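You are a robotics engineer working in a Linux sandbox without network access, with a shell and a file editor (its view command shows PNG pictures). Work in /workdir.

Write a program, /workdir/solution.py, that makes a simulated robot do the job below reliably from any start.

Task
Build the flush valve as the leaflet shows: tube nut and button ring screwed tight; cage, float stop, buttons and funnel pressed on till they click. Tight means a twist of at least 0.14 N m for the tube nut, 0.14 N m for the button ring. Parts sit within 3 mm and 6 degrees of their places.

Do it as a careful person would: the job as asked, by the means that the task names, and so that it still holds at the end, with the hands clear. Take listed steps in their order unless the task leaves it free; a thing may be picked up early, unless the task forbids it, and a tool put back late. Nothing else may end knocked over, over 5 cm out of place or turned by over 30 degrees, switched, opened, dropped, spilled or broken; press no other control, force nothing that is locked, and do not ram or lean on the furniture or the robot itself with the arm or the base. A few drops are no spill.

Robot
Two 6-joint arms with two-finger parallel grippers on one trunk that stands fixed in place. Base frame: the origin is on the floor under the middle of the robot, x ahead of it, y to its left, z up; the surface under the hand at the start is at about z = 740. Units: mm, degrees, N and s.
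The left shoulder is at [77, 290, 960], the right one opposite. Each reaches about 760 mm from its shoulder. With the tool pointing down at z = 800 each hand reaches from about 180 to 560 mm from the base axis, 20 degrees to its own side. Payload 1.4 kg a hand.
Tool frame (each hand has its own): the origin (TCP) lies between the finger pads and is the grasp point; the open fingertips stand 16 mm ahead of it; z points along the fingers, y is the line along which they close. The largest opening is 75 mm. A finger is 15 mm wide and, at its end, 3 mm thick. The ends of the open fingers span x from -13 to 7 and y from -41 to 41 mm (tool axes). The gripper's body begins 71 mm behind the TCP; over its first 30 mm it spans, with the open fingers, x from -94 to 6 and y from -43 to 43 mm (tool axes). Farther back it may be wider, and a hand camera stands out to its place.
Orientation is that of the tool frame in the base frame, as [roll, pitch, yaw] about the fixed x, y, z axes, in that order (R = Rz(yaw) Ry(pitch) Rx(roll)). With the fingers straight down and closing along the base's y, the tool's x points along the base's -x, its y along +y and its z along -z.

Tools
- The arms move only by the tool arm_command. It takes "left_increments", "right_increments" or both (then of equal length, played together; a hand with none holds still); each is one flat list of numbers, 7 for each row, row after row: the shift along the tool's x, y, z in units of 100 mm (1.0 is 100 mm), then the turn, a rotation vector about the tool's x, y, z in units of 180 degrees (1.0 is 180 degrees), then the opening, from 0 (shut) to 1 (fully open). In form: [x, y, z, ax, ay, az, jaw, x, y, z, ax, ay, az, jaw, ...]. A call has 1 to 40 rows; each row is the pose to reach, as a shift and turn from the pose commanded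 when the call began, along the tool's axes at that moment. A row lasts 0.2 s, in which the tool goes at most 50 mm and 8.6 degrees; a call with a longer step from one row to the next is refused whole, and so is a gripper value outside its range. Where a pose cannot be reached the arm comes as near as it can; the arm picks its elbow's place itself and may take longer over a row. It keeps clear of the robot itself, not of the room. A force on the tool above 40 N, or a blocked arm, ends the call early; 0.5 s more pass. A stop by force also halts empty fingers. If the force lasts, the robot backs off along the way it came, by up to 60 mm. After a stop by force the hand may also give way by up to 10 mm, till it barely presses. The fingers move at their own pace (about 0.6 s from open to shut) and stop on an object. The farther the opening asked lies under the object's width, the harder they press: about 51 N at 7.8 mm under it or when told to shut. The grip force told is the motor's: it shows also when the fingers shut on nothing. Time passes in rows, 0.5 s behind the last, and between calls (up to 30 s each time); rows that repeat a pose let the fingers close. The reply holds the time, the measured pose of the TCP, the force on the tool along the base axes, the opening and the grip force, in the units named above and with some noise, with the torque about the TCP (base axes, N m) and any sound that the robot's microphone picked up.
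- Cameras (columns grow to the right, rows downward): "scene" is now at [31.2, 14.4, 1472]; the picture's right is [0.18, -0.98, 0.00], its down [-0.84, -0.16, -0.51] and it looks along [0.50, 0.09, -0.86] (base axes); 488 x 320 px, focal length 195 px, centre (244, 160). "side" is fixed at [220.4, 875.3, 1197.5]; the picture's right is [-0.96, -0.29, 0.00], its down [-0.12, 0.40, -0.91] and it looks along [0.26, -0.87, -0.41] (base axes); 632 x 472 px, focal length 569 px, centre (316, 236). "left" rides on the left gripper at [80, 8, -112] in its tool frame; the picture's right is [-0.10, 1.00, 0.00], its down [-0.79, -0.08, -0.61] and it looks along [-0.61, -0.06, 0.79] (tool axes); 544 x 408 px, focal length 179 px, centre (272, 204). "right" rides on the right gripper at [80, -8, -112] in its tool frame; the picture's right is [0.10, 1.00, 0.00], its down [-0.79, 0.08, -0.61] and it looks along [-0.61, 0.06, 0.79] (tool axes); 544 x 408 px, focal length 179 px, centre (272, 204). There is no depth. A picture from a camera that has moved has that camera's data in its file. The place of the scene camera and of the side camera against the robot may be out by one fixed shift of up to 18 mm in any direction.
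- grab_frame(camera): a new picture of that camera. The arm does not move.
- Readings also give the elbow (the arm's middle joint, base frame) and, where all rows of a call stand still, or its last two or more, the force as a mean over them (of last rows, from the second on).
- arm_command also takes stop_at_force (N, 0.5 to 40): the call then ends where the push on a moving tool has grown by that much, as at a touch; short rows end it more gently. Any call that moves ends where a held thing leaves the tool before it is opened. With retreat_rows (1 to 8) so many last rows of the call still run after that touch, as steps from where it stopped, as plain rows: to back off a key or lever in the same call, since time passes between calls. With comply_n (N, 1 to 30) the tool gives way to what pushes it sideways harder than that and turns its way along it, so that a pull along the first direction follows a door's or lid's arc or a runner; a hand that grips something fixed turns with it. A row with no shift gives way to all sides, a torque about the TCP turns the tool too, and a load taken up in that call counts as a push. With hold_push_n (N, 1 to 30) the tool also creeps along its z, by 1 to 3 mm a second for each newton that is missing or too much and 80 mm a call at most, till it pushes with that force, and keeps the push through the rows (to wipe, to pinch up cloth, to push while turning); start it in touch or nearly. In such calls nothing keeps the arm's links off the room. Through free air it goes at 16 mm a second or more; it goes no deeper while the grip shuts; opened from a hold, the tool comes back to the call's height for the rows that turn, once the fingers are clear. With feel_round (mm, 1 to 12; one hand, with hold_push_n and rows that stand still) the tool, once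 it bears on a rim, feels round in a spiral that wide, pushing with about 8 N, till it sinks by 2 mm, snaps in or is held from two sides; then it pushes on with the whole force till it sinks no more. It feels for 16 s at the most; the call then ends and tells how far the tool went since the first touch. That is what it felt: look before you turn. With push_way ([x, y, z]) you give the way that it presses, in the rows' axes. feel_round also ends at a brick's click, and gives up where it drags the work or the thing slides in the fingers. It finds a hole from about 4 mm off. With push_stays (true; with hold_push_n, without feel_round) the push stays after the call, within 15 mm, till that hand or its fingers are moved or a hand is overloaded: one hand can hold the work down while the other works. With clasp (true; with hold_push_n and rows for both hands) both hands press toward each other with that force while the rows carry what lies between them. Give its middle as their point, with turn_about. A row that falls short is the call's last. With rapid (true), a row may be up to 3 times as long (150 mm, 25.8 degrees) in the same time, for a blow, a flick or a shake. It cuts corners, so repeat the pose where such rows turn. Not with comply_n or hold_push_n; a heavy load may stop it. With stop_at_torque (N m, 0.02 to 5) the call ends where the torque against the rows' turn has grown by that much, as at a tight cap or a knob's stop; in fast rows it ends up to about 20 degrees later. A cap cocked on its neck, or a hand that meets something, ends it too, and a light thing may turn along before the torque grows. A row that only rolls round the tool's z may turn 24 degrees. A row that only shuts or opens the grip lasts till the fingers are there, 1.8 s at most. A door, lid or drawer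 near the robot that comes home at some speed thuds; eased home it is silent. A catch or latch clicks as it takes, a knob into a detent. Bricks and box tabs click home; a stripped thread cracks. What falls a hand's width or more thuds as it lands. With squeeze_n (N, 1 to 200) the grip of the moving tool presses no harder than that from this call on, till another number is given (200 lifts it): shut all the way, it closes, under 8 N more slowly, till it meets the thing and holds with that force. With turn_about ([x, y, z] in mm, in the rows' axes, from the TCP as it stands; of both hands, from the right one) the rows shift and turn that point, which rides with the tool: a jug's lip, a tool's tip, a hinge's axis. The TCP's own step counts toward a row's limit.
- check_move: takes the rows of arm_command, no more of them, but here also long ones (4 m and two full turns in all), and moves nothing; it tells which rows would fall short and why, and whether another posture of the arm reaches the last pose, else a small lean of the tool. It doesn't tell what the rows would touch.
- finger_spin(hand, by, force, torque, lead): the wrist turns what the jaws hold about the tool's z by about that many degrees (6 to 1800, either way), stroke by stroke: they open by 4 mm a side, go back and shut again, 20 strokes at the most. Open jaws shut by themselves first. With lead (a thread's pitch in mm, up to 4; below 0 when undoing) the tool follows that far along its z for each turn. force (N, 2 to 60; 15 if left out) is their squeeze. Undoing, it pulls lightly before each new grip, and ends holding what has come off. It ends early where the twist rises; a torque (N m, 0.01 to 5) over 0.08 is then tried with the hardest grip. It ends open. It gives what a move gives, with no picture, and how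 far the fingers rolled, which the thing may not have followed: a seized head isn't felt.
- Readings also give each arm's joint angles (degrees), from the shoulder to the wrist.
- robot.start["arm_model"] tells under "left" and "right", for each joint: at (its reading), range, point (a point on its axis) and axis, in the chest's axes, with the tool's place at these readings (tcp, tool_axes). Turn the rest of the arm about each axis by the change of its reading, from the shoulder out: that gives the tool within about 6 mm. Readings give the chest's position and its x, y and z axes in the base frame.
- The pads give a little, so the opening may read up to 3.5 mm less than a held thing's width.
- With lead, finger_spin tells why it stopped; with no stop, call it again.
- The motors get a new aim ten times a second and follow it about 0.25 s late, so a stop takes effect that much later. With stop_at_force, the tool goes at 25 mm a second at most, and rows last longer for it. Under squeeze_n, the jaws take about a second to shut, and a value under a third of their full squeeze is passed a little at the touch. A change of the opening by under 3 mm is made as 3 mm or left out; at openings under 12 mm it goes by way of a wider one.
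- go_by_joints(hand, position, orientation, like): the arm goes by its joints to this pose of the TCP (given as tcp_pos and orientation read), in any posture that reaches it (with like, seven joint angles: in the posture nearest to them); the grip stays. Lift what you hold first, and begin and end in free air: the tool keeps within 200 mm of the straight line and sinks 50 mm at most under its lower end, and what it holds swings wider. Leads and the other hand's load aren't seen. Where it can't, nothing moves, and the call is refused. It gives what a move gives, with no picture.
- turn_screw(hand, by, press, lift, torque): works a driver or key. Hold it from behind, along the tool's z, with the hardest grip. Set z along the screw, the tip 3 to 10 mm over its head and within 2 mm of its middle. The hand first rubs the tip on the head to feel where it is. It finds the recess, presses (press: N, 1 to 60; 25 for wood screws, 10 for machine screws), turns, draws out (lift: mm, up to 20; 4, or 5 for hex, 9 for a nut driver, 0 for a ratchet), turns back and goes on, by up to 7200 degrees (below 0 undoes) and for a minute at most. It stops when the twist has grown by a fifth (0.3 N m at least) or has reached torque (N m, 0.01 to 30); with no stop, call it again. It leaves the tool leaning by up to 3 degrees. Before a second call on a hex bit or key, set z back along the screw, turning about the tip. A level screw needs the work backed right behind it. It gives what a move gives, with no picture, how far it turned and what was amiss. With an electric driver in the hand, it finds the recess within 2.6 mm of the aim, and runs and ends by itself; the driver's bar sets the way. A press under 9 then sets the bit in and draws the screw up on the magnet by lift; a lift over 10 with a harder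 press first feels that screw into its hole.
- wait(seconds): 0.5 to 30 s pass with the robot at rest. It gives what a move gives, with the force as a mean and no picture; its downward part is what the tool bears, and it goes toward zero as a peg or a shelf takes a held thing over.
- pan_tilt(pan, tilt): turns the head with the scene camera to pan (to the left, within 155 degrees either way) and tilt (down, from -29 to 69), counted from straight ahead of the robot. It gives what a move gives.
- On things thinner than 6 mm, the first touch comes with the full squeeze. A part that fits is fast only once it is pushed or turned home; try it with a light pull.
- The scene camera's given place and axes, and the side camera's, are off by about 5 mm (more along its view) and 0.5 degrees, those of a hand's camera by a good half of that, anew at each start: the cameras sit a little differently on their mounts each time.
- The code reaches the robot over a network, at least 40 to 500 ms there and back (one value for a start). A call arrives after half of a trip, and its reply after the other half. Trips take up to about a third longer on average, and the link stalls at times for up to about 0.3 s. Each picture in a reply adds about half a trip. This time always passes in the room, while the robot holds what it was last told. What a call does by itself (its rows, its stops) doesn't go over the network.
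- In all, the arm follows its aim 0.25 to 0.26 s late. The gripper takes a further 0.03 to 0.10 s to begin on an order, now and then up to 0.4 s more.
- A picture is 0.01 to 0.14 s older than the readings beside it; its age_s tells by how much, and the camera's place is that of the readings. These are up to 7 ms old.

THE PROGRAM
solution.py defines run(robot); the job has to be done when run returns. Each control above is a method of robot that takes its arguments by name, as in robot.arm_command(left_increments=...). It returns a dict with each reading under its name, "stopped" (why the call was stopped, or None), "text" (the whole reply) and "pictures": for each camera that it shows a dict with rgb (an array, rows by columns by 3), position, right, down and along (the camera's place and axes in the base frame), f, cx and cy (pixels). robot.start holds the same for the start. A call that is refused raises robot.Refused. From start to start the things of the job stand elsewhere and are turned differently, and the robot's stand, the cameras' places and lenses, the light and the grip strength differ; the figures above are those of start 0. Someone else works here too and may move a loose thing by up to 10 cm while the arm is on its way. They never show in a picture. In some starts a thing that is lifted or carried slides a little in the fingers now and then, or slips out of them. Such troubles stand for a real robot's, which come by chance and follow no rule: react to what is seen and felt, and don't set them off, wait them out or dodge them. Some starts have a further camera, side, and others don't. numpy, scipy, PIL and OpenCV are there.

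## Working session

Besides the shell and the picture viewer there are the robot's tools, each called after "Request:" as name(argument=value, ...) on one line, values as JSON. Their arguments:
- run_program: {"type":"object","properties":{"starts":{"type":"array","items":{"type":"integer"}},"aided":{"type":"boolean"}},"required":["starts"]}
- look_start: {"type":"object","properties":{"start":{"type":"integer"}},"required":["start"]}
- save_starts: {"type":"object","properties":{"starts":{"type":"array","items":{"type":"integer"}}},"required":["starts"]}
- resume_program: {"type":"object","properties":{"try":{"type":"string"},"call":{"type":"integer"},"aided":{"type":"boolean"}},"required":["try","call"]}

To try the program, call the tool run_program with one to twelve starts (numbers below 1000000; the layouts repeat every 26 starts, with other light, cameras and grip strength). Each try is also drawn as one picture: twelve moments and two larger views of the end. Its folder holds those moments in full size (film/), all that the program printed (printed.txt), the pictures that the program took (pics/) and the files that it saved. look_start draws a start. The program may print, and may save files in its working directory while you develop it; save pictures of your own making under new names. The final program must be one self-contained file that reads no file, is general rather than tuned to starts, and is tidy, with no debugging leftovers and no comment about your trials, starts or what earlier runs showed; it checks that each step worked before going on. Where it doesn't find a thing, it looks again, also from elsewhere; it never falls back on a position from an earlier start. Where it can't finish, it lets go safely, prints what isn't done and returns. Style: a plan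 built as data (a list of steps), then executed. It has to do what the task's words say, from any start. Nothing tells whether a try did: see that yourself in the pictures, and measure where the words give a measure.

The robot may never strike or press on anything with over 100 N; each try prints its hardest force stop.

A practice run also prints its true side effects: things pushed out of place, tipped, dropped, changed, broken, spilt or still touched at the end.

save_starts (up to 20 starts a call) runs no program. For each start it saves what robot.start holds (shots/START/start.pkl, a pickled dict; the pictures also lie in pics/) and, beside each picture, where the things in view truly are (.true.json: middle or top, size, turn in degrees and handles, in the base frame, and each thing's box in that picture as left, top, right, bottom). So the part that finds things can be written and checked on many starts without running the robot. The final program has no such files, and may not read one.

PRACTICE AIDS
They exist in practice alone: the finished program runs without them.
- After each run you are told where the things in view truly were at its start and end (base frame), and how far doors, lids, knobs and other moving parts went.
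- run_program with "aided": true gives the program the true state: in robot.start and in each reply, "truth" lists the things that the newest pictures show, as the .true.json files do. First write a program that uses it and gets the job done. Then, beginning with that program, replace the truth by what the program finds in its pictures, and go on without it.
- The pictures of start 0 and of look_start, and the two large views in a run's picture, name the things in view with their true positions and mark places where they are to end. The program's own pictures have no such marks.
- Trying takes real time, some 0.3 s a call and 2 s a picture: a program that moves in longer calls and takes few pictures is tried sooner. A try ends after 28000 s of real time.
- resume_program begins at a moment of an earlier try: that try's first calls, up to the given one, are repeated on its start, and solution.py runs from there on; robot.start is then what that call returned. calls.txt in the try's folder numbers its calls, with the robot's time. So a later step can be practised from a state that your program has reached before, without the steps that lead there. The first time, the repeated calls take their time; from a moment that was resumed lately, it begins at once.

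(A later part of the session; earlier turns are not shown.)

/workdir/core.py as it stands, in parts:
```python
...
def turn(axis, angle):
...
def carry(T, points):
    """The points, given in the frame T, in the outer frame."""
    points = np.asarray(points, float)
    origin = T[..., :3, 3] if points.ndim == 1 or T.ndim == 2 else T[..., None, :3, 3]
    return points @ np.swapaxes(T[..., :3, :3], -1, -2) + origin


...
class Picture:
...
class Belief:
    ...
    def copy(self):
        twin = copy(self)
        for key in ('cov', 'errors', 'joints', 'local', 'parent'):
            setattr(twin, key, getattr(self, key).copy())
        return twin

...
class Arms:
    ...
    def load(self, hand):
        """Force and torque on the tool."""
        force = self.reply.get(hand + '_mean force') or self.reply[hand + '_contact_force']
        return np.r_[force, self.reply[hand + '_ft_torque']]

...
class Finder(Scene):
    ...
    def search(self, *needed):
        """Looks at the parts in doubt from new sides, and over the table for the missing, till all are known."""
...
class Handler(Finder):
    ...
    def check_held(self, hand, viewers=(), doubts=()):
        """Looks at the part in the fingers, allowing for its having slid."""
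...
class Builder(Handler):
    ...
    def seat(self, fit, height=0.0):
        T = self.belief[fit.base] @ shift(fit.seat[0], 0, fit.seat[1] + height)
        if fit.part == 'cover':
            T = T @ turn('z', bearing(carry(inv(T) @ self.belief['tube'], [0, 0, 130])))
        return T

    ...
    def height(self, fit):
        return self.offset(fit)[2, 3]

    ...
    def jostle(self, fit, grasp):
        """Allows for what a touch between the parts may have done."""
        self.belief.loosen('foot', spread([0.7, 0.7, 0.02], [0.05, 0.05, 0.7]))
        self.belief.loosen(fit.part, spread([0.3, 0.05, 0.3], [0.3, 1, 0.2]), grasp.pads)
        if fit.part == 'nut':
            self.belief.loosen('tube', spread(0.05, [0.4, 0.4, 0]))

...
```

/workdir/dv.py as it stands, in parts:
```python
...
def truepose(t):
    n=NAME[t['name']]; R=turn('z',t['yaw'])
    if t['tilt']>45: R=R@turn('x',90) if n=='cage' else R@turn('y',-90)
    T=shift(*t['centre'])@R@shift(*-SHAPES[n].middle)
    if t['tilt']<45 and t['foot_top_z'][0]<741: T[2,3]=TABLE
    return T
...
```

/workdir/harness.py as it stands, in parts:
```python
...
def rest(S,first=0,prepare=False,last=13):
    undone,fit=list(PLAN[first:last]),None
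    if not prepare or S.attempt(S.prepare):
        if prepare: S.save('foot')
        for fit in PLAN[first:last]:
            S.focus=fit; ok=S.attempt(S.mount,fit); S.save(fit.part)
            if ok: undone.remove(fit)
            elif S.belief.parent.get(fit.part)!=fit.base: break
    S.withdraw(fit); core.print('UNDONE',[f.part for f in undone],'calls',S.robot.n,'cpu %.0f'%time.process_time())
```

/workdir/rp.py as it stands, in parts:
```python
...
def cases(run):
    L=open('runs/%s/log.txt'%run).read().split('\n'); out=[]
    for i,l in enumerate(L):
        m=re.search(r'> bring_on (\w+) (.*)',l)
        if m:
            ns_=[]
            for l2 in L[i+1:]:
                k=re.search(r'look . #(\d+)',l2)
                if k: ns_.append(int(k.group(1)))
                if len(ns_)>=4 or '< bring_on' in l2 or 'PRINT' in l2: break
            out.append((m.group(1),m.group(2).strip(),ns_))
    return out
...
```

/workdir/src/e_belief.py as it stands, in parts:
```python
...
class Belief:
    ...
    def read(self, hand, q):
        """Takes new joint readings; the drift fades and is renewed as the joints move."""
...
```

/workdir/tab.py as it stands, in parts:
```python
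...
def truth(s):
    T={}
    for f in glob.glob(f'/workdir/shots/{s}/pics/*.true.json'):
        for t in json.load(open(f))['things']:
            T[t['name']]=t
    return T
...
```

```bash
cd /workdir && cat > t45.py <<'E'
"""jumps of a held part's belief in looks during bring_on"""
import re,glob,sys,numpy as np
for f in sorted(sum([glob.glob('runs/%s_start*/log.txt'%r) for r in sys.argv[1:]],[])):
    L=open(f).read().split('\n'); on=None; out=[]; prev=None
    for i,l in enumerate(L):
        m=re.search(r'> bring_on (\w+) ([a-z ]+)',l)
        if m: on=m[1][0],m[2]; prev=None
        if re.search(r'< bring_on|Trouble',l): on=None
        m=re.search(r'in hand \[([^\]]*)\]',l)
        if on and m:
            p=np.array([float(x) for x in m[1].split()]); k=L[i-1].split(); key=on[1][:2]+on[1][-2:]+':'
            sh=[x[5:] for x in k if x.startswith(key)]
            if prev is not None and np.linalg.norm(p-prev)>1.5: out.append('%s %s%s %s d%.1f'%(on[1],k[3],'own' if k[2]==on[0] else 'W',sh and sh[0],np.linalg.norm(p-prev)))
            prev=p
    print(f[6:8]+'/'+f[14:16],'; '.join(out))
E
python3 t45.py 029 030 032; cat src/e_belief.py | sed -n 1,400p | sed -n '/^def align/,$p'
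```

```text
29/52 small button #1102W 90 d1.9; large button #1411own 46 d13.3; large button #1415own 88 d13.5; large button #1417W 84 d1.9
29/53 tube #106W 74 d2.0; nut #162W 65 d2.3
29/54 nut #193W 93 d2.4; small button #1036own 83 d1.6; funnel #1142own 85 d1.5
29/55 ring float #554W 86 d7.8; ring float #557own 84 d6.4; ring float #558W 86 d6.5; ring float #561own 81 d6.6; ring float #563W 75 d5.4; ring float #566own 79 d5.4; side float #712W 81 d1.7; button ring #888W 75 d7.2; button ring #890own 89 d7.4; button ring #891W 75 d6.6; button ring #893own 89 d6.7; button ring #894W 70 d6.5; button ring #896own 93 d4.0; button ring #897W 61 d4.4; funnel #1202W 74 d3.8; funnel #1204own 79 d3.7; funnel #1205W 67 d4.4; funnel #1207own 78 d4.2; funnel #1208W 70 d4.0; funnel #1210own 82 d3.1; funnel #1211W 75 d3.1
29/57 seal #357own 64 d2.2; seal #358W 78 d2.2; small button #925own 78 d1.5; small button #926W 93 d1.8; small button #937own 56 d2.7; small button #939W 97 d3.0
29/58 tube #127W 72 d1.7; small button #1092own 83 d1.8
29/61 float stop #693W 94 d1.6; button ring #802W 85 d2.3; button ring #804own 83 d2.1; small button #988W 73 d1.7; small button #995own 63 d2.1; small button #997W 91 d2.3; large button #1064W 37 d12.7
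30/62 tube #203own 67 d2.0; tube #205W 54 d1.6; side float #792W 73 d1.6; small button #1133W 66 d2.7; small button #1167W 71 d1.8; large button #1221W 94 d2.5; large button #1223own 63 d3.7; large button #1225W 73 d2.8
30/63 
30/64 
30/65 tube #114W 83 d1.6; large button #1306W 74 d3.1
30/67 nut #243W 86 d4.9; nut #247own 44 d7.9
30/68 small button #1231W 38 d1.5; small button #1235W 64 d3.1; small button #1237own 68 d3.2; small button #1243W 60 d3.8; small button #1245own 69 d3.2; small button #1247W 88 d2.8; small button #1253own 79 d2.5; small button #1255W 68 d2.5; small button #1257own 84 d2.2; small button #1263W 84 d2.2; small button #1277own 63 d2.2; small button #1279W 61 d2.3; small button #1285own 72 d3.4; small button #1287W 55 d3.2; small button #1289own 65 d2.6; small button #1295W 70 d1.7; small button #1317W 56 d2.0; small button #1326W 53 d1.7; small button #1330W 56 d2.2; small button #1356own 74 d2.1; small button #1358W 62 d1.5
30/69 nut #247W 77 d2.1; nut #267W 74 d3.7
32/56 seal #469own 40 d4.2
32/70 cage #702own 35 d1.9; cage #704W 35 d13.4; cage #706own 61 d8.9; cage #708W 47 d4.8; cage #712W 76 d4.1
32/72 small button #1065W 68 d1.6; small button #1091W 72 d2.0; small button #1095W 77 d2.3; small button #1099W 63 d2.2; small button #1103W 55 d3.1; small button #1112W 56 d3.4; small button #1118own 73 d2.5; small button #1120W 69 d1.9; small button #1128W 41 d4.0; small button #1132W 62 d3.0; small button #1200W 49 d2.8; small button #1226own 64 d1.8
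32/73 small button #1036W 59 d1.6; funnel #1163own 88 d3.1; funnel #1172W 76 d16.1; funnel #1174own 52 d17.2; funnel #1176W 83 d8.3; funnel #1178own 87 d2.8
32/75 large button #1101own 41 d6.3; large button #1103W 97 d6.3
32/89 button ring #784W 80 d2.4; small button #1056W 88 d1.7; large button #1134W 92 d4.5; large button #1137own 88 d4.4; large button #1146W 59 d8.1; large button #1149own 71 d7.9; large button #1162W 65 d9.1
32/90 small button #997W 76 d7.9; small button #1000own 88 d7.8; small button #1017W 60 d5.8; small button #1020own 88 d5.9; small button #1031W 55 d5.0; small button #1039own 81 d1.9; large button #1111W 48 d4.5; large button #1113own 84 d4.8; large button #1115W 64 d4.5
def align(prior, picture, camera, solids, screens):
    """Fits the belief to the edges of the solids (name: solid and colour); screens(belief, name) may hide them.

    Returns the new belief and, for each solid in view, its edges and how well the picture bears them out.
    """
    def edges_of(belief, names):
        C = belief[camera]
        found = {name: picture.edges(C, solids[name][0], belief[name], screens(belief, name)) for name in names}
        return {name: edges for name, edges in found.items() if edges and edges.size > 5}

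    in_view, eye = edges_of(prior, solids), prior.frame(camera)
    names, rows, slack, candidates = list(in_view), [], [], []
    for k, (name, edges) in enumerate(in_view.items()):
        M, J = prior.relative(eye, name)
        rows.append(picture.gain(M, np.tile(edges.points.mean(0), (2, 1)), np.eye(2)) @ J)
        slack += [1.2 + 0.015 * edges.size] * 2
        reach = int(min(3.5 * np.sqrt(np.diag(rows[k] @ prior.cov @ rows[k].T).max()) + 4, 60))
        candidates += [(k, 25 * (score - 0.2), offset)
                       for score, offset in peaks(picture.scores(edges, solids[name][1], reach), 4) if score > 0.2]
    chosen = {}
    if candidates:
        H, slack = np.vstack(rows), np.array(slack)
        chosen = consistent_shifts(candidates, H @ prior.cov @ H.T + np.diag(slack ** 2))
    rating = {name: (edges, 0.0) for name, edges in in_view.items()}
    while chosen:
        pick = np.ravel([(2 * k, 2 * k + 1) for k in chosen])
        belief, dx = prior.updated(H[pick] / slack[pick, None], np.ravel(list(chosen.values())) / slack[pick])
        doubt = belief.cov
        for shrink in (1.0, 0.5, 0.0):
            matched, eye = {}, belief.frame(camera)
            for name, edges in edges_of(belief, [names[k] for k in chosen]).items():
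                M, J = belief.relative(eye, name)
                G = picture.gain(M, edges.points, edges.normals)
                sigma = np.hypot(0.8, shrink * np.sqrt((G @ (J @ doubt @ J.T) * G).sum(1)))
                offset, strength = picture.match(edges, sigma)
                weight = edges.weight / edges.length.clip(2) * strength / (strength + 15)
                weight *= 0.4 if solids[name][1] == 'chrome' else 1
                matched[name] = edges, edges.pixels + offset[:, None] * edges.normals, weight, 0.6 * sigma
            for _ in range(2 * bool(matched)):
                eye, blocks = belief.frame(camera), []
                for name, evidence in matched.items():
                    M, J = belief.relative(eye, name)
                    A, z = edge_evidence(picture, M, solids[name][0].give, *evidence)
                    blocks.append(np.c_[A @ J, z + A @ J @ dx])
                blocks = np.vstack(blocks)
                belief, dx = prior.updated(blocks[:, :-1], blocks[:, -1])
        for name, edges in edges_of(belief, matched).items():
            rating[name] = edges, picture.agreement(edges, solids[name][1])
        good = {k: offset for k, offset in chosen.items() if rating[names[k]][1] > FAIR}
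        if len(good) == len(chosen):
            return belief, rating
        chosen = good
    return prior, rating


def mean_share(ratings):
    """How well a picture bears out several solids together."""
    return np.average([share for _, share in ratings], weights=[edges.weight.sum() for edges, _ in ratings]) if ratings else 0
```

```bash
cd /workdir && show(){ awk -v a="#$2" -v b="#$3" '$0~a" "{p=1} p{print} $0~b" "{c=1} c&&n++>0{exit}' runs/$1/log.txt | grep -E "look|moved|arm" | sed -E 's/^ *[0-9.]+ +//; s/T\([^)]*\)//g; s/ +/ /g; s/cpu.*//; s/\| foot//; s/ M .*jaw//' | cut -c1-170; echo; }; show 029_start55 552 563; show 032_start89 1132 1149; show 032_start90 995 1003; show 032_start73 1170 1178
```

```text
look l #995 tube:6 nuut:76 coer:21 bung:95 smon:67 fuel:79 
small button moved [-0.4 0.1 -0.3] seat off [-0.11 0.1 13.81] tilt [0.2 0.1] in hand [-6. 0.2 23.9]  
look r #997 tube:18 cage:52 coer:38 bung:71 smon:76 fuel:50 
small button moved [ 3.9 5.6 -3.7] seat off [-6.38 3.04 10.12] tilt [ 0.6 -0.2] in hand [-13.7 0.1 22.3]  
#998 arm l rows 3 296.5 -49.0 907.8 F 3 -1 -0 13.7 32.7 
look l #1000 tube:4 nuut:76 coer:16 bung:90 smon:88 fuel:74 
small button moved [-3. -5.4 3.6] seat off [ 5.96 -1.49 17.32] tilt [-5. 2.1] in hand [-6. -0.1 23.8]  
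look r #1002 tube:22 cage:49 coer:37 bung:71 smon:64 fuel:51 
small button moved [-0.5 0.2 -1.2] seat off [ 5.88 -1.97 16.08] tilt [-4.7 3.4] in hand [-6.5 0.3 24.8]  
#1003 arm l rows 3 297.2 -45.2 905.1 F 3 -1 -0 13.7 33.2 
look l #1005 tube:14 nuut:75 coer:33 bung:101 smon:79 fuel:85 

look r #1170 foot:35 tube:7 nuut:1 cage:40 siat:0 flop:8 coer:23 bung:0 laon:0 smon:0 fuel:73 
funnel moved [ 0.1 -1.3 0.2] seat off [ 2.4 -8.78 -1.54] tilt [-1.3 4.4] in hand [10.6 0.3 30.9]  
look l #1172 tube:0 cage:80 siat:98 flop:67 coer:65 bung:78 laon:72 smon:68 fuel:76 
funnel moved [ 6. 9.9 11.6] seat off [-0.67 2.38 10.03] tilt [-1.1 3.3] in hand [-3.4 0.3 22.9]  
#1173 arm r rows 3 334.0 132.8 925.4 F 0 0 -0 40.5 31.3 
look r #1174 foot:70 tube:86 nuut:81 cage:73 siat:0 coer:62 bung:44 laon:43 smon:46 fuel:52 
funnel moved [-6.6 -8.8 -6.1] seat off [ 2.12 -8.56 8.64] tilt [-0.4 4.1] in hand [13.4 0.5 26.5]  
look l #1176 tube:23 cage:88 siat:97 flop:43 coer:60 bung:64 laon:71 smon:45 fuel:83 
funnel moved [ 2.5 4.1 -6.9] seat off [ 1.14 -3.86 1.77] tilt [0.1 0.1] in hand [11.2 0.4 34.5]  
#1177 arm r rows 5 334.4 134.3 924.7 F -4 -5 -2 40.5 31.6 
look r #1178 foot:71 tube:82 nuut:82 cage:86 coer:76 bung:83 laon:70 smon:81 fuel:87 
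funnel moved [-0.3 -0.5 2.1] seat off [ 0.69 -0.4 2.13] tilt [-0.1 0.6] in hand [10.2 0.4 31.9]  
```

```bash
cd /workdir && sed -n '1,/^def align/p' src/e_belief.py; cat rp2.py
```

```text
# ---------------------------------------------------------------- what is known, and how surely

def spread(mm, degrees):
    return np.r_[np.broadcast_to(mm, 3), rad(np.broadcast_to(degrees, 3))]


# An arm's errors: joint offsets, their drift with posture, the joints' give under the hand's weight, the shoulder's pose.
OFFSET, DRIFT, GIVE, BASE = (slice(6 * k, 6 * k + 6) for k in range(4))
ARM_SPREAD = np.r_[1.2, 1.2, 1.2, 4, 4, 4, 0.15, 0.2, 0.2, 0.3, 0.3, 0.3, 0, 0.3, 0.3, 0.6, 0.6, 0.6, spread(10, 0.6)]
ARM_USUAL = np.r_[np.zeros(12), 0, 0.05, 0.05, 0.4, 0.5, 0, spread(0, [0, -0.7, 0])]
HAND_MASS_CENTRE = np.array([-44, 0, -110.0])
FAIR = 0.35       # the share of its edges that a picture must bear out for a solid to count as seen


def weight_levers(points, axes, tool):
    return np.cross(axes, carry(tool, HAND_MASS_CENTRE)[..., None, :] - points)[..., 2] / -100


def nudged(T, step):
    """A pose shifted along its parent's axes and turned about them where it stands."""
    return pose(Rotation.from_rotvec(step[3:]).as_matrix() @ T[:3, :3], T[:3, 3] + step[:3])


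def own_axes(T):
    """Turns such a step into the pose's own axes."""
    return np.kron(np.eye(2), T[:3, :3].T)


class Belief:
    """An iterated Kalman filter over both arms' errors and a tree of poses: cameras, parts and their parents."""

    def __init__(self, names):
        self.slot, size = {}, 0
        for name in (*SIDE, *names):
            width = len(ARM_SPREAD) if name in SIDE else 6
            self.slot[name], size = slice(size, size + width), size + width
        self.cov = np.zeros((size, size))
        self.errors, self.joints, self.local, self.parent = {}, {}, {}, {}
        for hand in SIDE:
            self.errors[hand] = ARM_USUAL
            self.cov[self.slot[hand], self.slot[hand]] = np.diag(ARM_SPREAD ** 2)

    def __contains__(self, name):
        return name in self.local

    def read(self, hand, q):
        """Takes new joint readings; the drift fades and is renewed as the joints move."""
        moved = abs(q - self.joints.get(hand, q))
        self.joints[hand] = q
        keep = np.exp(-(moved.sum() / 300 + 0.15 * np.tanh(moved.max() / 2) ** 2))
        rows = np.arange(len(self.cov))[self.slot[hand]][DRIFT]
        self.errors[hand] = np.array(self.errors[hand])
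        self.errors[hand][DRIFT] *= keep
        self.cov[rows] *= keep
        self.cov[:, rows] *= keep
        self.cov[rows, rows] += (1 - keep ** 2) * ARM_SPREAD[DRIFT] ** 2

    def base(self, hand):
        return shift(*shoulder(hand)) @ exp(self.errors[hand][BASE]) @ shift(*-shoulder(hand))

    def bend(self, hand, q):
        e = self.errors[hand]
        return e[OFFSET] + e[DRIFT] + e[GIVE] * weight_levers(*joint_screws(hand, q))

    def tool(self, hand, q):
        """Where the tool truly is at these readings."""
        return self.base(hand) @ links(hand, q + self.bend(hand, q))[-1]

    def reach(self, hand, T):
        """The readings at which the tool truly is at T."""
        q = joints_for(hand, inv(self.base(hand)) @ T)
        return q - self.bend(hand, q - self.errors[hand][OFFSET])

    def frame(self, name):
        """A pose in the base frame, and how its small moves in its own axes hang on the state."""
        if name in SIDE:
            q = self.joints[name]
            points, axes, T = joint_screws(name, q + self.bend(name, q))
            turns = adjoint(inv(T)) @ rad(np.c_[np.cross(points, axes), axes].T)
            J = np.zeros((6, len(self.cov)))
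            J[:, self.slot[name]] = np.c_[turns, turns, turns * weight_levers(points, axes, T),
                                          adjoint(inv(T) @ shift(*shoulder(name))) @ own_axes(self.base(name))]
            return self.base(name) @ T, J
        if name is None:
            return np.eye(4), np.zeros((6, len(self.cov)))
        T, J = self.frame(self.parent[name])
        J = adjoint(inv(self.local[name])) @ J
        J[:, self.slot[name]] += own_axes(self.local[name])
        return T @ self.local[name], J

    def __getitem__(self, name):
        if name in SIDE:
            return self.tool(name, self.joints[name])
        return np.eye(4) if name is None else self[self.parent[name]] @ self.local[name]

    def relative(self, seen_from, name):
        """The pose of name in the frame of an earlier frame() result, with its Jacobian."""
        (C, JC), (T, J) = seen_from, self.frame(name)
        return inv(C) @ T, J - adjoint(inv(T) @ C) @ JC

    def put(self, name, parent, local, sigma, axes=None):
        """Starts afresh with a pose in the parent's frame."""
        self.parent[name], self.local[name] = parent, local
        self.cov[self.slot[name]] = self.cov[:, self.slot[name]] = 0
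        self.loosen(name, sigma, axes)

    def loosen(self, name, sigma, axes=None):
        """Allows for an unseen move, given along the axes of a frame that is told in the parent's (default: these)."""
        A = np.eye(6) if axes is None else adjoint(shift(*-self.local[name][:3, 3]) @ axes)
        self.cov[self.slot[name], self.slot[name]] += A * sigma ** 2 @ A.T

    def unsettle(self, hand):
        """Allows for an arm's being further off than usual, as when a joint has fallen through its play."""
        rows = np.arange(len(self.cov))[self.slot[hand]][DRIFT]
        self.cov[rows, rows] += (4 * ARM_SPREAD[DRIFT]) ** 2

    def attach(self, name, parent):
        """Hangs a pose on another parent without changing what is known."""
        local, J = self.relative(self.frame(parent), name)
        J = own_axes(local).T @ J
        self.cov[self.slot[name]] = J @ self.cov
        self.cov[:, self.slot[name]] = self.cov @ J.T
        self.parent[name], self.local[name] = parent, local

    def pin(self, name, misfit, sigma):
        """Takes in that misfit(pose in the parent's frame) is zero within sigma."""
        local, sigma = self.local[name], np.asarray(sigma, float)
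        H = np.zeros((len(sigma), len(self.cov)))
        H[:, self.slot[name]] = np.transpose([misfit(nudged(local, 1e-4 * e)) - misfit(local) for e in np.eye(6)]) / 1e-4
        self.become(self.updated(H / sigma[:, None], -misfit(local) / sigma)[0])

    def become(self, other):
        vars(self).update(vars(other))

    def forget(self, name):
        del self.local[name], self.parent[name]
        self.cov[self.slot[name]] = self.cov[:, self.slot[name]] = 0

    def copy(self):
        twin = copy(self)
        for key in ('cov', 'errors', 'joints', 'local', 'parent'):
            setattr(twin, key, getattr(self, key).copy())
        return twin

    def updated(self, H, z):
        """The belief after measurements z = H dx + unit noise, and the step dx to it."""
        PH = self.cov @ H.T
        K = np.linalg.solve(H @ PH + np.eye(len(z)), PH.T).T
        dx, new = K @ z, self.copy()
        new.cov = self.cov - K @ PH.T
        new.cov = (new.cov + new.cov.T) / 2
        new.errors = {hand: e + dx[self.slot[hand]] for hand, e in self.errors.items()}
        new.local = {name: nudged(T, dx[self.slot[name]]) for name, T in self.local.items()}
        return new, dx


def edge_evidence(picture, M, give, edges, targets, weight, scale):
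    """Boils the matched edges of one solid down to six rows of unit noise; edges may all seem a little out or aside."""
    miss = ((targets - picture.project(carry(M, edges.points))) * edges.normals).sum(1)
    J = picture.gain(M, edges.points, edges.normals)
    J = np.c_[J, 0.25 * edges.outline, 0.12 * edges.normals, give * J[:, [0, 0, 1, 1]] * edges.points[:, [0, 1, 0, 1]]]
    weight = weight / (1 + (miss / scale) ** 2)
    weight = weight / (1 + weight.sum() / 80) / 0.35 ** 2
    A, b = J.T * weight @ J, J.T * weight @ miss
    nuisance = A[:6, 6:] @ np.linalg.inv(A[6:, 6:] + np.eye(7))
    power, axes = np.linalg.eigh(A[:6, :6] - nuisance @ A[6:, :6])
    root = np.sqrt(power.clip(1e-6))
    return root[:, None] * axes.T, axes.T @ (b[:6] - nuisance @ b[6:]) / root


def peaks(scores, count):
    """The highest local maxima of a map of shifts, as pairs of score and shift."""
    y, x = np.nonzero(scores >= cv2.dilate(scores, np.ones((5, 5), np.uint8)))
    return [(scores[y[k], x[k]], np.array([x[k], y[k]]) - len(scores) // 2) for k in np.argsort(-scores[y, x])[:count]]


def consistent_shifts(candidates, cov):
    """The likeliest choice among candidates (index, gain, shift), given the joint covariance of all shifts."""
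    best, best_total = {}, 0
    for seed in sorted(candidates, key=lambda c: -c[1])[:6]:
        mean, C, chosen, total, left = np.zeros(len(cov)), cov, {}, 0, [seed]
        while left:
            rated = []
            for k, gain, offset in left:
                at = slice(2 * k, 2 * k + 2)
                miss = offset - mean[at]
                surprise = miss @ np.linalg.solve(C[at, at], miss)
                rated.append((gain - surprise / 2 if surprise < 20 else -1, k, at, miss, offset))
            gain, k, at, miss, offset = max(rated, key=lambda r: r[0])
            if gain <= 0:
                break
            K = C[:, at] @ np.linalg.inv(C[at, at])
            mean, C, chosen[k], total = mean + K @ miss, C - K @ C[at], offset, total + gain
            left = [c for c in candidates if c[0] not in chosen]
        if total > best_total:
            best, best_total = chosen, total
    return best


def align(prior, picture, camera, solids, screens):
"""replay one look: prior sigma and best shifts per part"""
from harness import *
np.set_printoptions(precision=1,suppress=True,linewidth=200)
def load(run,n):
    d=pickle.load(open('/workdir/runs/%s/ov/%04d.pkl'%(run,n),'rb')); return d,Picture(d['shot'])
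def scene(d):
    S=Scene.__new__(Scene); S.belief=d['before'].copy(); S.held={}
    class A:
        def opening(s,h): return d['openings'][h]
        def joints(s,h): return S.belief.joints[h]
    S.arms=A(); return S
if __name__=='__main__':
  for n in sys.argv[2].split(','):
    d,pic=load(sys.argv[1],int(n)); S=scene(d); B=S.belief; cam=d['hand']+' camera'; eye=B.frame(cam)
    print('==',n,d['hand'],'q',B.joints[d['hand']],'after',{k:round(v,2) for k,v in d['rating'].items()})
    for name in S.parts():
        scr=[(SHAPES[k],B[k]) for k in S.parts() if k!=name]+S.other_arm(d['hand'])[:3]+[(s,B[d['hand']]) for s in gripper(d['hand'],round(d['openings'][d['hand']]))[:2]]
        e=pic.edges(B[cam],SHAPES[name],B[name],scr)
        if e and e.size>5:
            M,J=B.relative(eye,name); H=pic.gain(M,np.tile(e.points.mean(0),(2,1)),np.eye(2))@J
            print('  %-12s dist %3.0f sigma px'%(name,M[2,3]),np.sqrt(np.diag(H@B.cov@H.T)),[(round(float(s),2),o.tolist()) for s,o in peaks(pic.scores(e,COLOUR[name],20),2)])
```

```bash
cd /workdir && cat tr.py; python3 - <<'E'
import pickle
d=pickle.load(open('/workdir/runs/032_start90/ov/0997.pkl','rb')); print(d['truth']['small button']); print(d['doubts'])
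E
```

```text
"""tr.py run from to part base: true offset vs believed"""
from harness import *
run,a,b,part=sys.argv[1:5]; fit=[f for f in PLAN if f.part==part][0]
for f in sorted(glob.glob('runs/%s/ov/*.pkl'%run)):
    n=int(f[-8:-4])
    if not int(a)<=n<=int(b): continue
    d=pickle.load(open(f,'rb')); B=d['after']; t=d['truth']
    if part in t and fit.base in t:
        P_,Q=truepose(t[part]),truepose(t[fit.base])
        def off(P_,Q):
            x=carry(Q,[fit.seat[0],0,fit.seat[1]]); ax=Q[:3,2]; dd=P_[:3,3]-x; h=dd@ax
            return ns(dd-h*ax,1)+' h %.1f'%h
        print(n,d['hand'][0],'true',off(P_,Q),'tilts',t[part]['tilt'],t[fit.base]['tilt'],'| believed',off(B[part],B[fit.base]),'tilts %.1f %.1f'%(tilt(B[part]),tilt(B[fit.base])))
{'name': 'small flush button', 'centre': [286.0, -59.0, 892.0], 'size': [15.0, 15.0, 19.0], 'yaw': 46.0, 'tilt': 1, 'foot_top_z': [883.0, 902.0]}
(('small button', array([4.        , 0.2       , 4.        , 0.00872665, 0.10471976,
       0.01745329]), array([[ 1. ,  0. ,  0. ,  1.5],
       [ 0. ,  1. ,  0. ,  0. ],
       [ 0. ,  0. ,  1. , 13. ],
       [ 0. ,  0. ,  0. ,  1. ]])), ('foot', array([4.        , 4.        , 0.1       , 0.00523599, 0.00523599,
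       0.08726646])))
```

```bash
cd /workdir && cat > bench.py <<'E'
"""replay of the looks in bring_on episodes against the truth.  bench.py VARIANT part,part [verbose ep]"""
from harness import *
import re,multiprocessing as mp
FIT={f.part:f for f in PLAN}
def episodes(runs=('029','030','032')):
    out=[]
    for f in sorted(sum([glob.glob('/workdir/runs/%s_start*/log.txt'%r) for r in runs],[])):
        cur=None
        for l in open(f):
            m=re.search(r'> bring_on (\w+) ([a-z ]+)',l)
            if m: cur=(f[14:25],m[1],m[2].strip(),[]); out.append(cur)
            if re.search(r'< bring_on|Trouble',l): cur=None
            m=re.search(r'  look . #(\d+)',l)
            if cur and m and int(m[1]) not in cur[3]: cur[3].append(int(m[1]))
    return [e for e in out if len(e[3])>2]
def load(run,n): return pickle.load(open('/workdir/runs/%s/ov/%04d.pkl'%(run,n),'rb'))
def err(B,t,fit):
    if fit.part not in t or fit.base not in t or t[fit.part]['tilt']>30 and fit.part not in REVERSIBLE: return None
    Q=truepose(t[fit.base]); h=fit.stops[0][0]; mid=SHAPES[fit.part].middle
    true=np.array(t[fit.part]['centre'])-carry(Q,[fit.seat[0],0,fit.seat[1]])
    bel=carry(B[fit.part],mid)-carry(B[fit.base],[fit.seat[0],0,fit.seat[1]])
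    F=B['foot']; R=(turn('z',t['foot']['yaw'])@inv(F))[:3,:3] if 'foot' in t else np.eye(3)
    return R@bel-true
class Stub(Builder):
    def __init__(s,d):
        s.belief=d['before'].copy(); s.held={}; s.trust=dict.fromkeys(SHAPES,2.); s.viewpoint=np.zeros(3); s.open=d['openings']; me=s; s.pics={}
        class A:
            def opening(a,h): return me.open[h]
            def joints(a,h): return me.belief.joints[h]
        s.arms=A()
    def shoot(s,h): return s.pics[h]
    def holds(s,h): return True
def replay(ep,recorded=False):
    run,hand,part,ns_=ep; fit=FIT[part]; D=[load(run,n) for n in ns_]; S=Stub(D[0]); E=[]
    pads=next(x[2] for d in D for x in d['doubts'] if x[0]==part); g=type('G',(),dict(pads=pads))
    S.held[hand]=part,g; groups=[]
    for n,d in zip(ns_,D):
        if d['hand']==hand and (not groups or norm(d['before'].joints[hand]-groups[-1][-1][1]['before'].joints[hand])>.05 or groups[-1][-1][1]['hand']!=hand): groups.append([])
        if groups: groups[-1].append((n,d))
    for k,G in enumerate(groups):
        if recorded: B=G[-1][1]['after']
        else:
            z=S.belief[hand][2,3]; S.pics={}
            for n,d in G:
                if d['hand'] not in S.pics: S.pics[d['hand']]=Picture(d['shot'])
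            for h in SIDE: S.belief.read(h,G[-1][1]['before'].joints[h])
            S.open=G[-1][1]['openings']
            if k and S.belief[hand][2,3]<z-1 and S.height(fit)<fit.stops[0][0]+1.5: S.jostle(fit,g)
            S.check_held(hand,[h for h in S.pics if h!=hand],[SHOVED]*(k>0)); B=S.belief
        e=err(B,G[-1][1]['truth'],fit)
        if e is not None and k: E.append((G[-1][0],e))
    return E
def job(a):
    t=time.process_time()
    try: return replay(*a),time.process_time()-t
    except StopIteration: return [],0
if __name__=='__main__':
    parts=[p.replace('_',' ') for p in sys.argv[2].split(',')] if len(sys.argv)>2 and sys.argv[2]!='all' else list(FIT)
    eps=[e for e in episodes() if e[2] in parts]
    if len(sys.argv)>3: eps=[e for e in eps if e[0][1:3]+'/'+e[0][-2:] in sys.argv[3].split(',')]
    eps=[(a,b,c,d[:40]) for a,b,c,d in eps]
    with mp.Pool(2) as p: R=p.map(job,[(e,sys.argv[1]=='rec') for e in eps],1)
    for part in parts:
        rs=[(e,r) for e,(r,_) in zip(eps,R) if e[2]==part and r]
        if not rs: continue
        X=np.array([x for _,r in rs for _,x in r]); xy=norm(X[:,:2],axis=1); z=abs(X[:,2])
        print('%-12s n%4d xy %s z %s bad %.1f%%'%(part,len(X),np.percentile(xy,[50,90,97]).round(1),np.percentile(z,[50,90,97]).round(1),100*((xy>2)|(z>3)).mean()),
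              ' '.join('%s/%s:%d/%d'%(e[0][1:3],e[0][-2:],sum(norm(x[:2])>2 or abs(x[2])>3 for _,x in r),len(r)) for e,r in rs if any(norm(x[:2])>2 or abs(x[2])>3 for _,x in r)))
        if len(sys.argv)>3:
            for e,r in rs: print(e[0],' '.join('%d%s'%(n,x.round(1)) for n,x in r))
    print('cpu %.0f'%sum(t for _,t in R))
E
time python3 bench.py rec all
```

```text
tube         n  94 xy [ 0.9  7.4 81.9] z [0.3 0.7 7.4] bad 23.4% 30/67:3/3 32/75:19/19
nut          n 204 xy [  0.9  59.2 148.3] z [ 0.5 59.  79.1] bad 23.0% 29/53:2/8 29/54:2/8 29/58:5/5 30/62:3/11 30/63:6/6 30/67:7/7 30/69:17/17 32/56:1/19 32/72:1/13 32/73:2/14 32/75:1/4
seal         n  72 xy [0.7 1.2 1.4] z [0.3 0.6 0.7] bad 1.4% 32/56:1/1
piston       n  79 xy [0.7 1.1 1.4] z [0.3 0.6 0.7] bad 0.0% 
ring float   n  67 xy [0.6 1.2 4.5] z [0.3 0.7 1.1] bad 6.0% 29/55:4/8
cage         n 127 xy [0.6 1.3 1.6] z [0.3 0.7 2.9] bad 3.9% 30/62:1/7 32/70:4/9
side float   n  67 xy [0.7 1.1 1.5] z [0.3 0.7 0.9] bad 0.0% 
float stop   n  51 xy [0.7 1.2 1.3] z [0.3 0.5 0.6] bad 0.0% 
cover        n 112 xy [0.7 1.4 1.6] z [0.3 0.7 1. ] bad 0.0% 
button ring  n  60 xy [0.8 1.4 2.4] z [0.4 1.  5.5] bad 10.0% 29/55:4/4 29/61:1/4 30/65:1/4
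small button n 146 xy [1.8 4.  5.1] z [1.2 3.2 5.2] bad 54.8% 29/52:3/8 29/54:1/7 29/58:7/16 30/62:7/11 30/68:18/19 32/70:1/2 32/72:15/19 32/73:4/4 32/89:19/19 32/90:5/16
large button n 106 xy [0.7 1.9 4.8] z [0.4 1.1 5.7] bad 9.4% 29/52:1/5 29/55:1/6 29/61:1/8 30/65:2/7 30/68:1/3 32/89:3/9 32/90:1/4
funnel       n  84 xy [ 2.1 58.4 58.8] z [ 0.4 56.5 57.3] bad 53.6% 29/54:3/4 29/55:3/4 29/57:1/8 29/58:4/4 29/61:8/8 30/62:4/9 30/68:4/5 30/69:7/7 32/70:3/4 32/73:1/4 32/75:4/4 32/89:3/3
cpu 4
real	0m10.500s
user	0m2.615s
sys	0m2.381s
```

```bash
cd /workdir && ls && wc -l src/*.py && df -h . | tail -1
```

```text
__pycache__
bench.py
build.py
core.py
dv.py
e1.py
ed.py
exp_all.py
exp_drop.py
exp_full.py
exp_probe.py
exp_resume.py
exp_screw.py
exp_seal.py
exp_small.py
exp_survey.py
fake.py
fit.pkl
fit.py
fit2.py
fk.sh
harness.py
kin_test.py
lg.sh
lg2.sh
log.txt
mont.py
ov.py
pics
probe.pkl
rp.py
rp2.py
runs
shots
solution.py
src
src_bak10
src_bak8
src_bak9
start0
t1.py
t10.py
t11.py
t12.py
t13.py
t14.py
t15.py
t16.py
t17.py
t18.py
t19.py
t2.py
t20.py
t21.py
t22.py
t23.py
t24.py
t25.py
t26.py
t27.py
t28.py
t29.py
t3.py
t30.py
t31.py
t32.py
t33.py
t34.py
t35.py
t36.py
t37.py
t38.py
t39.py
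t4.py
t40.py
t41.py
t42.py
t43.py
t44.py
t45.py
t5.py
t6.py
t7.py
t8.py
t9.py
tab.py
tfake.py
tr.py
v
v1.py
v2.py
xerr.py
xerr2.py
xfing.py
xfit.py
xlib.py
xmod.py
xvis.py
   161 src/a_geo.py
   256 src/b_solid.py
   118 src/c_parts.py
   189 src/d_picture.py
   259 src/e_belief.py
   159 src/f_arms.py
   275 src/g_scene.py
   385 src/h_find.py
   298 src/i_skills.py
   419 src/j_build.py
  2519 total
/dev/vda        252G   26G   56G  32% /
```

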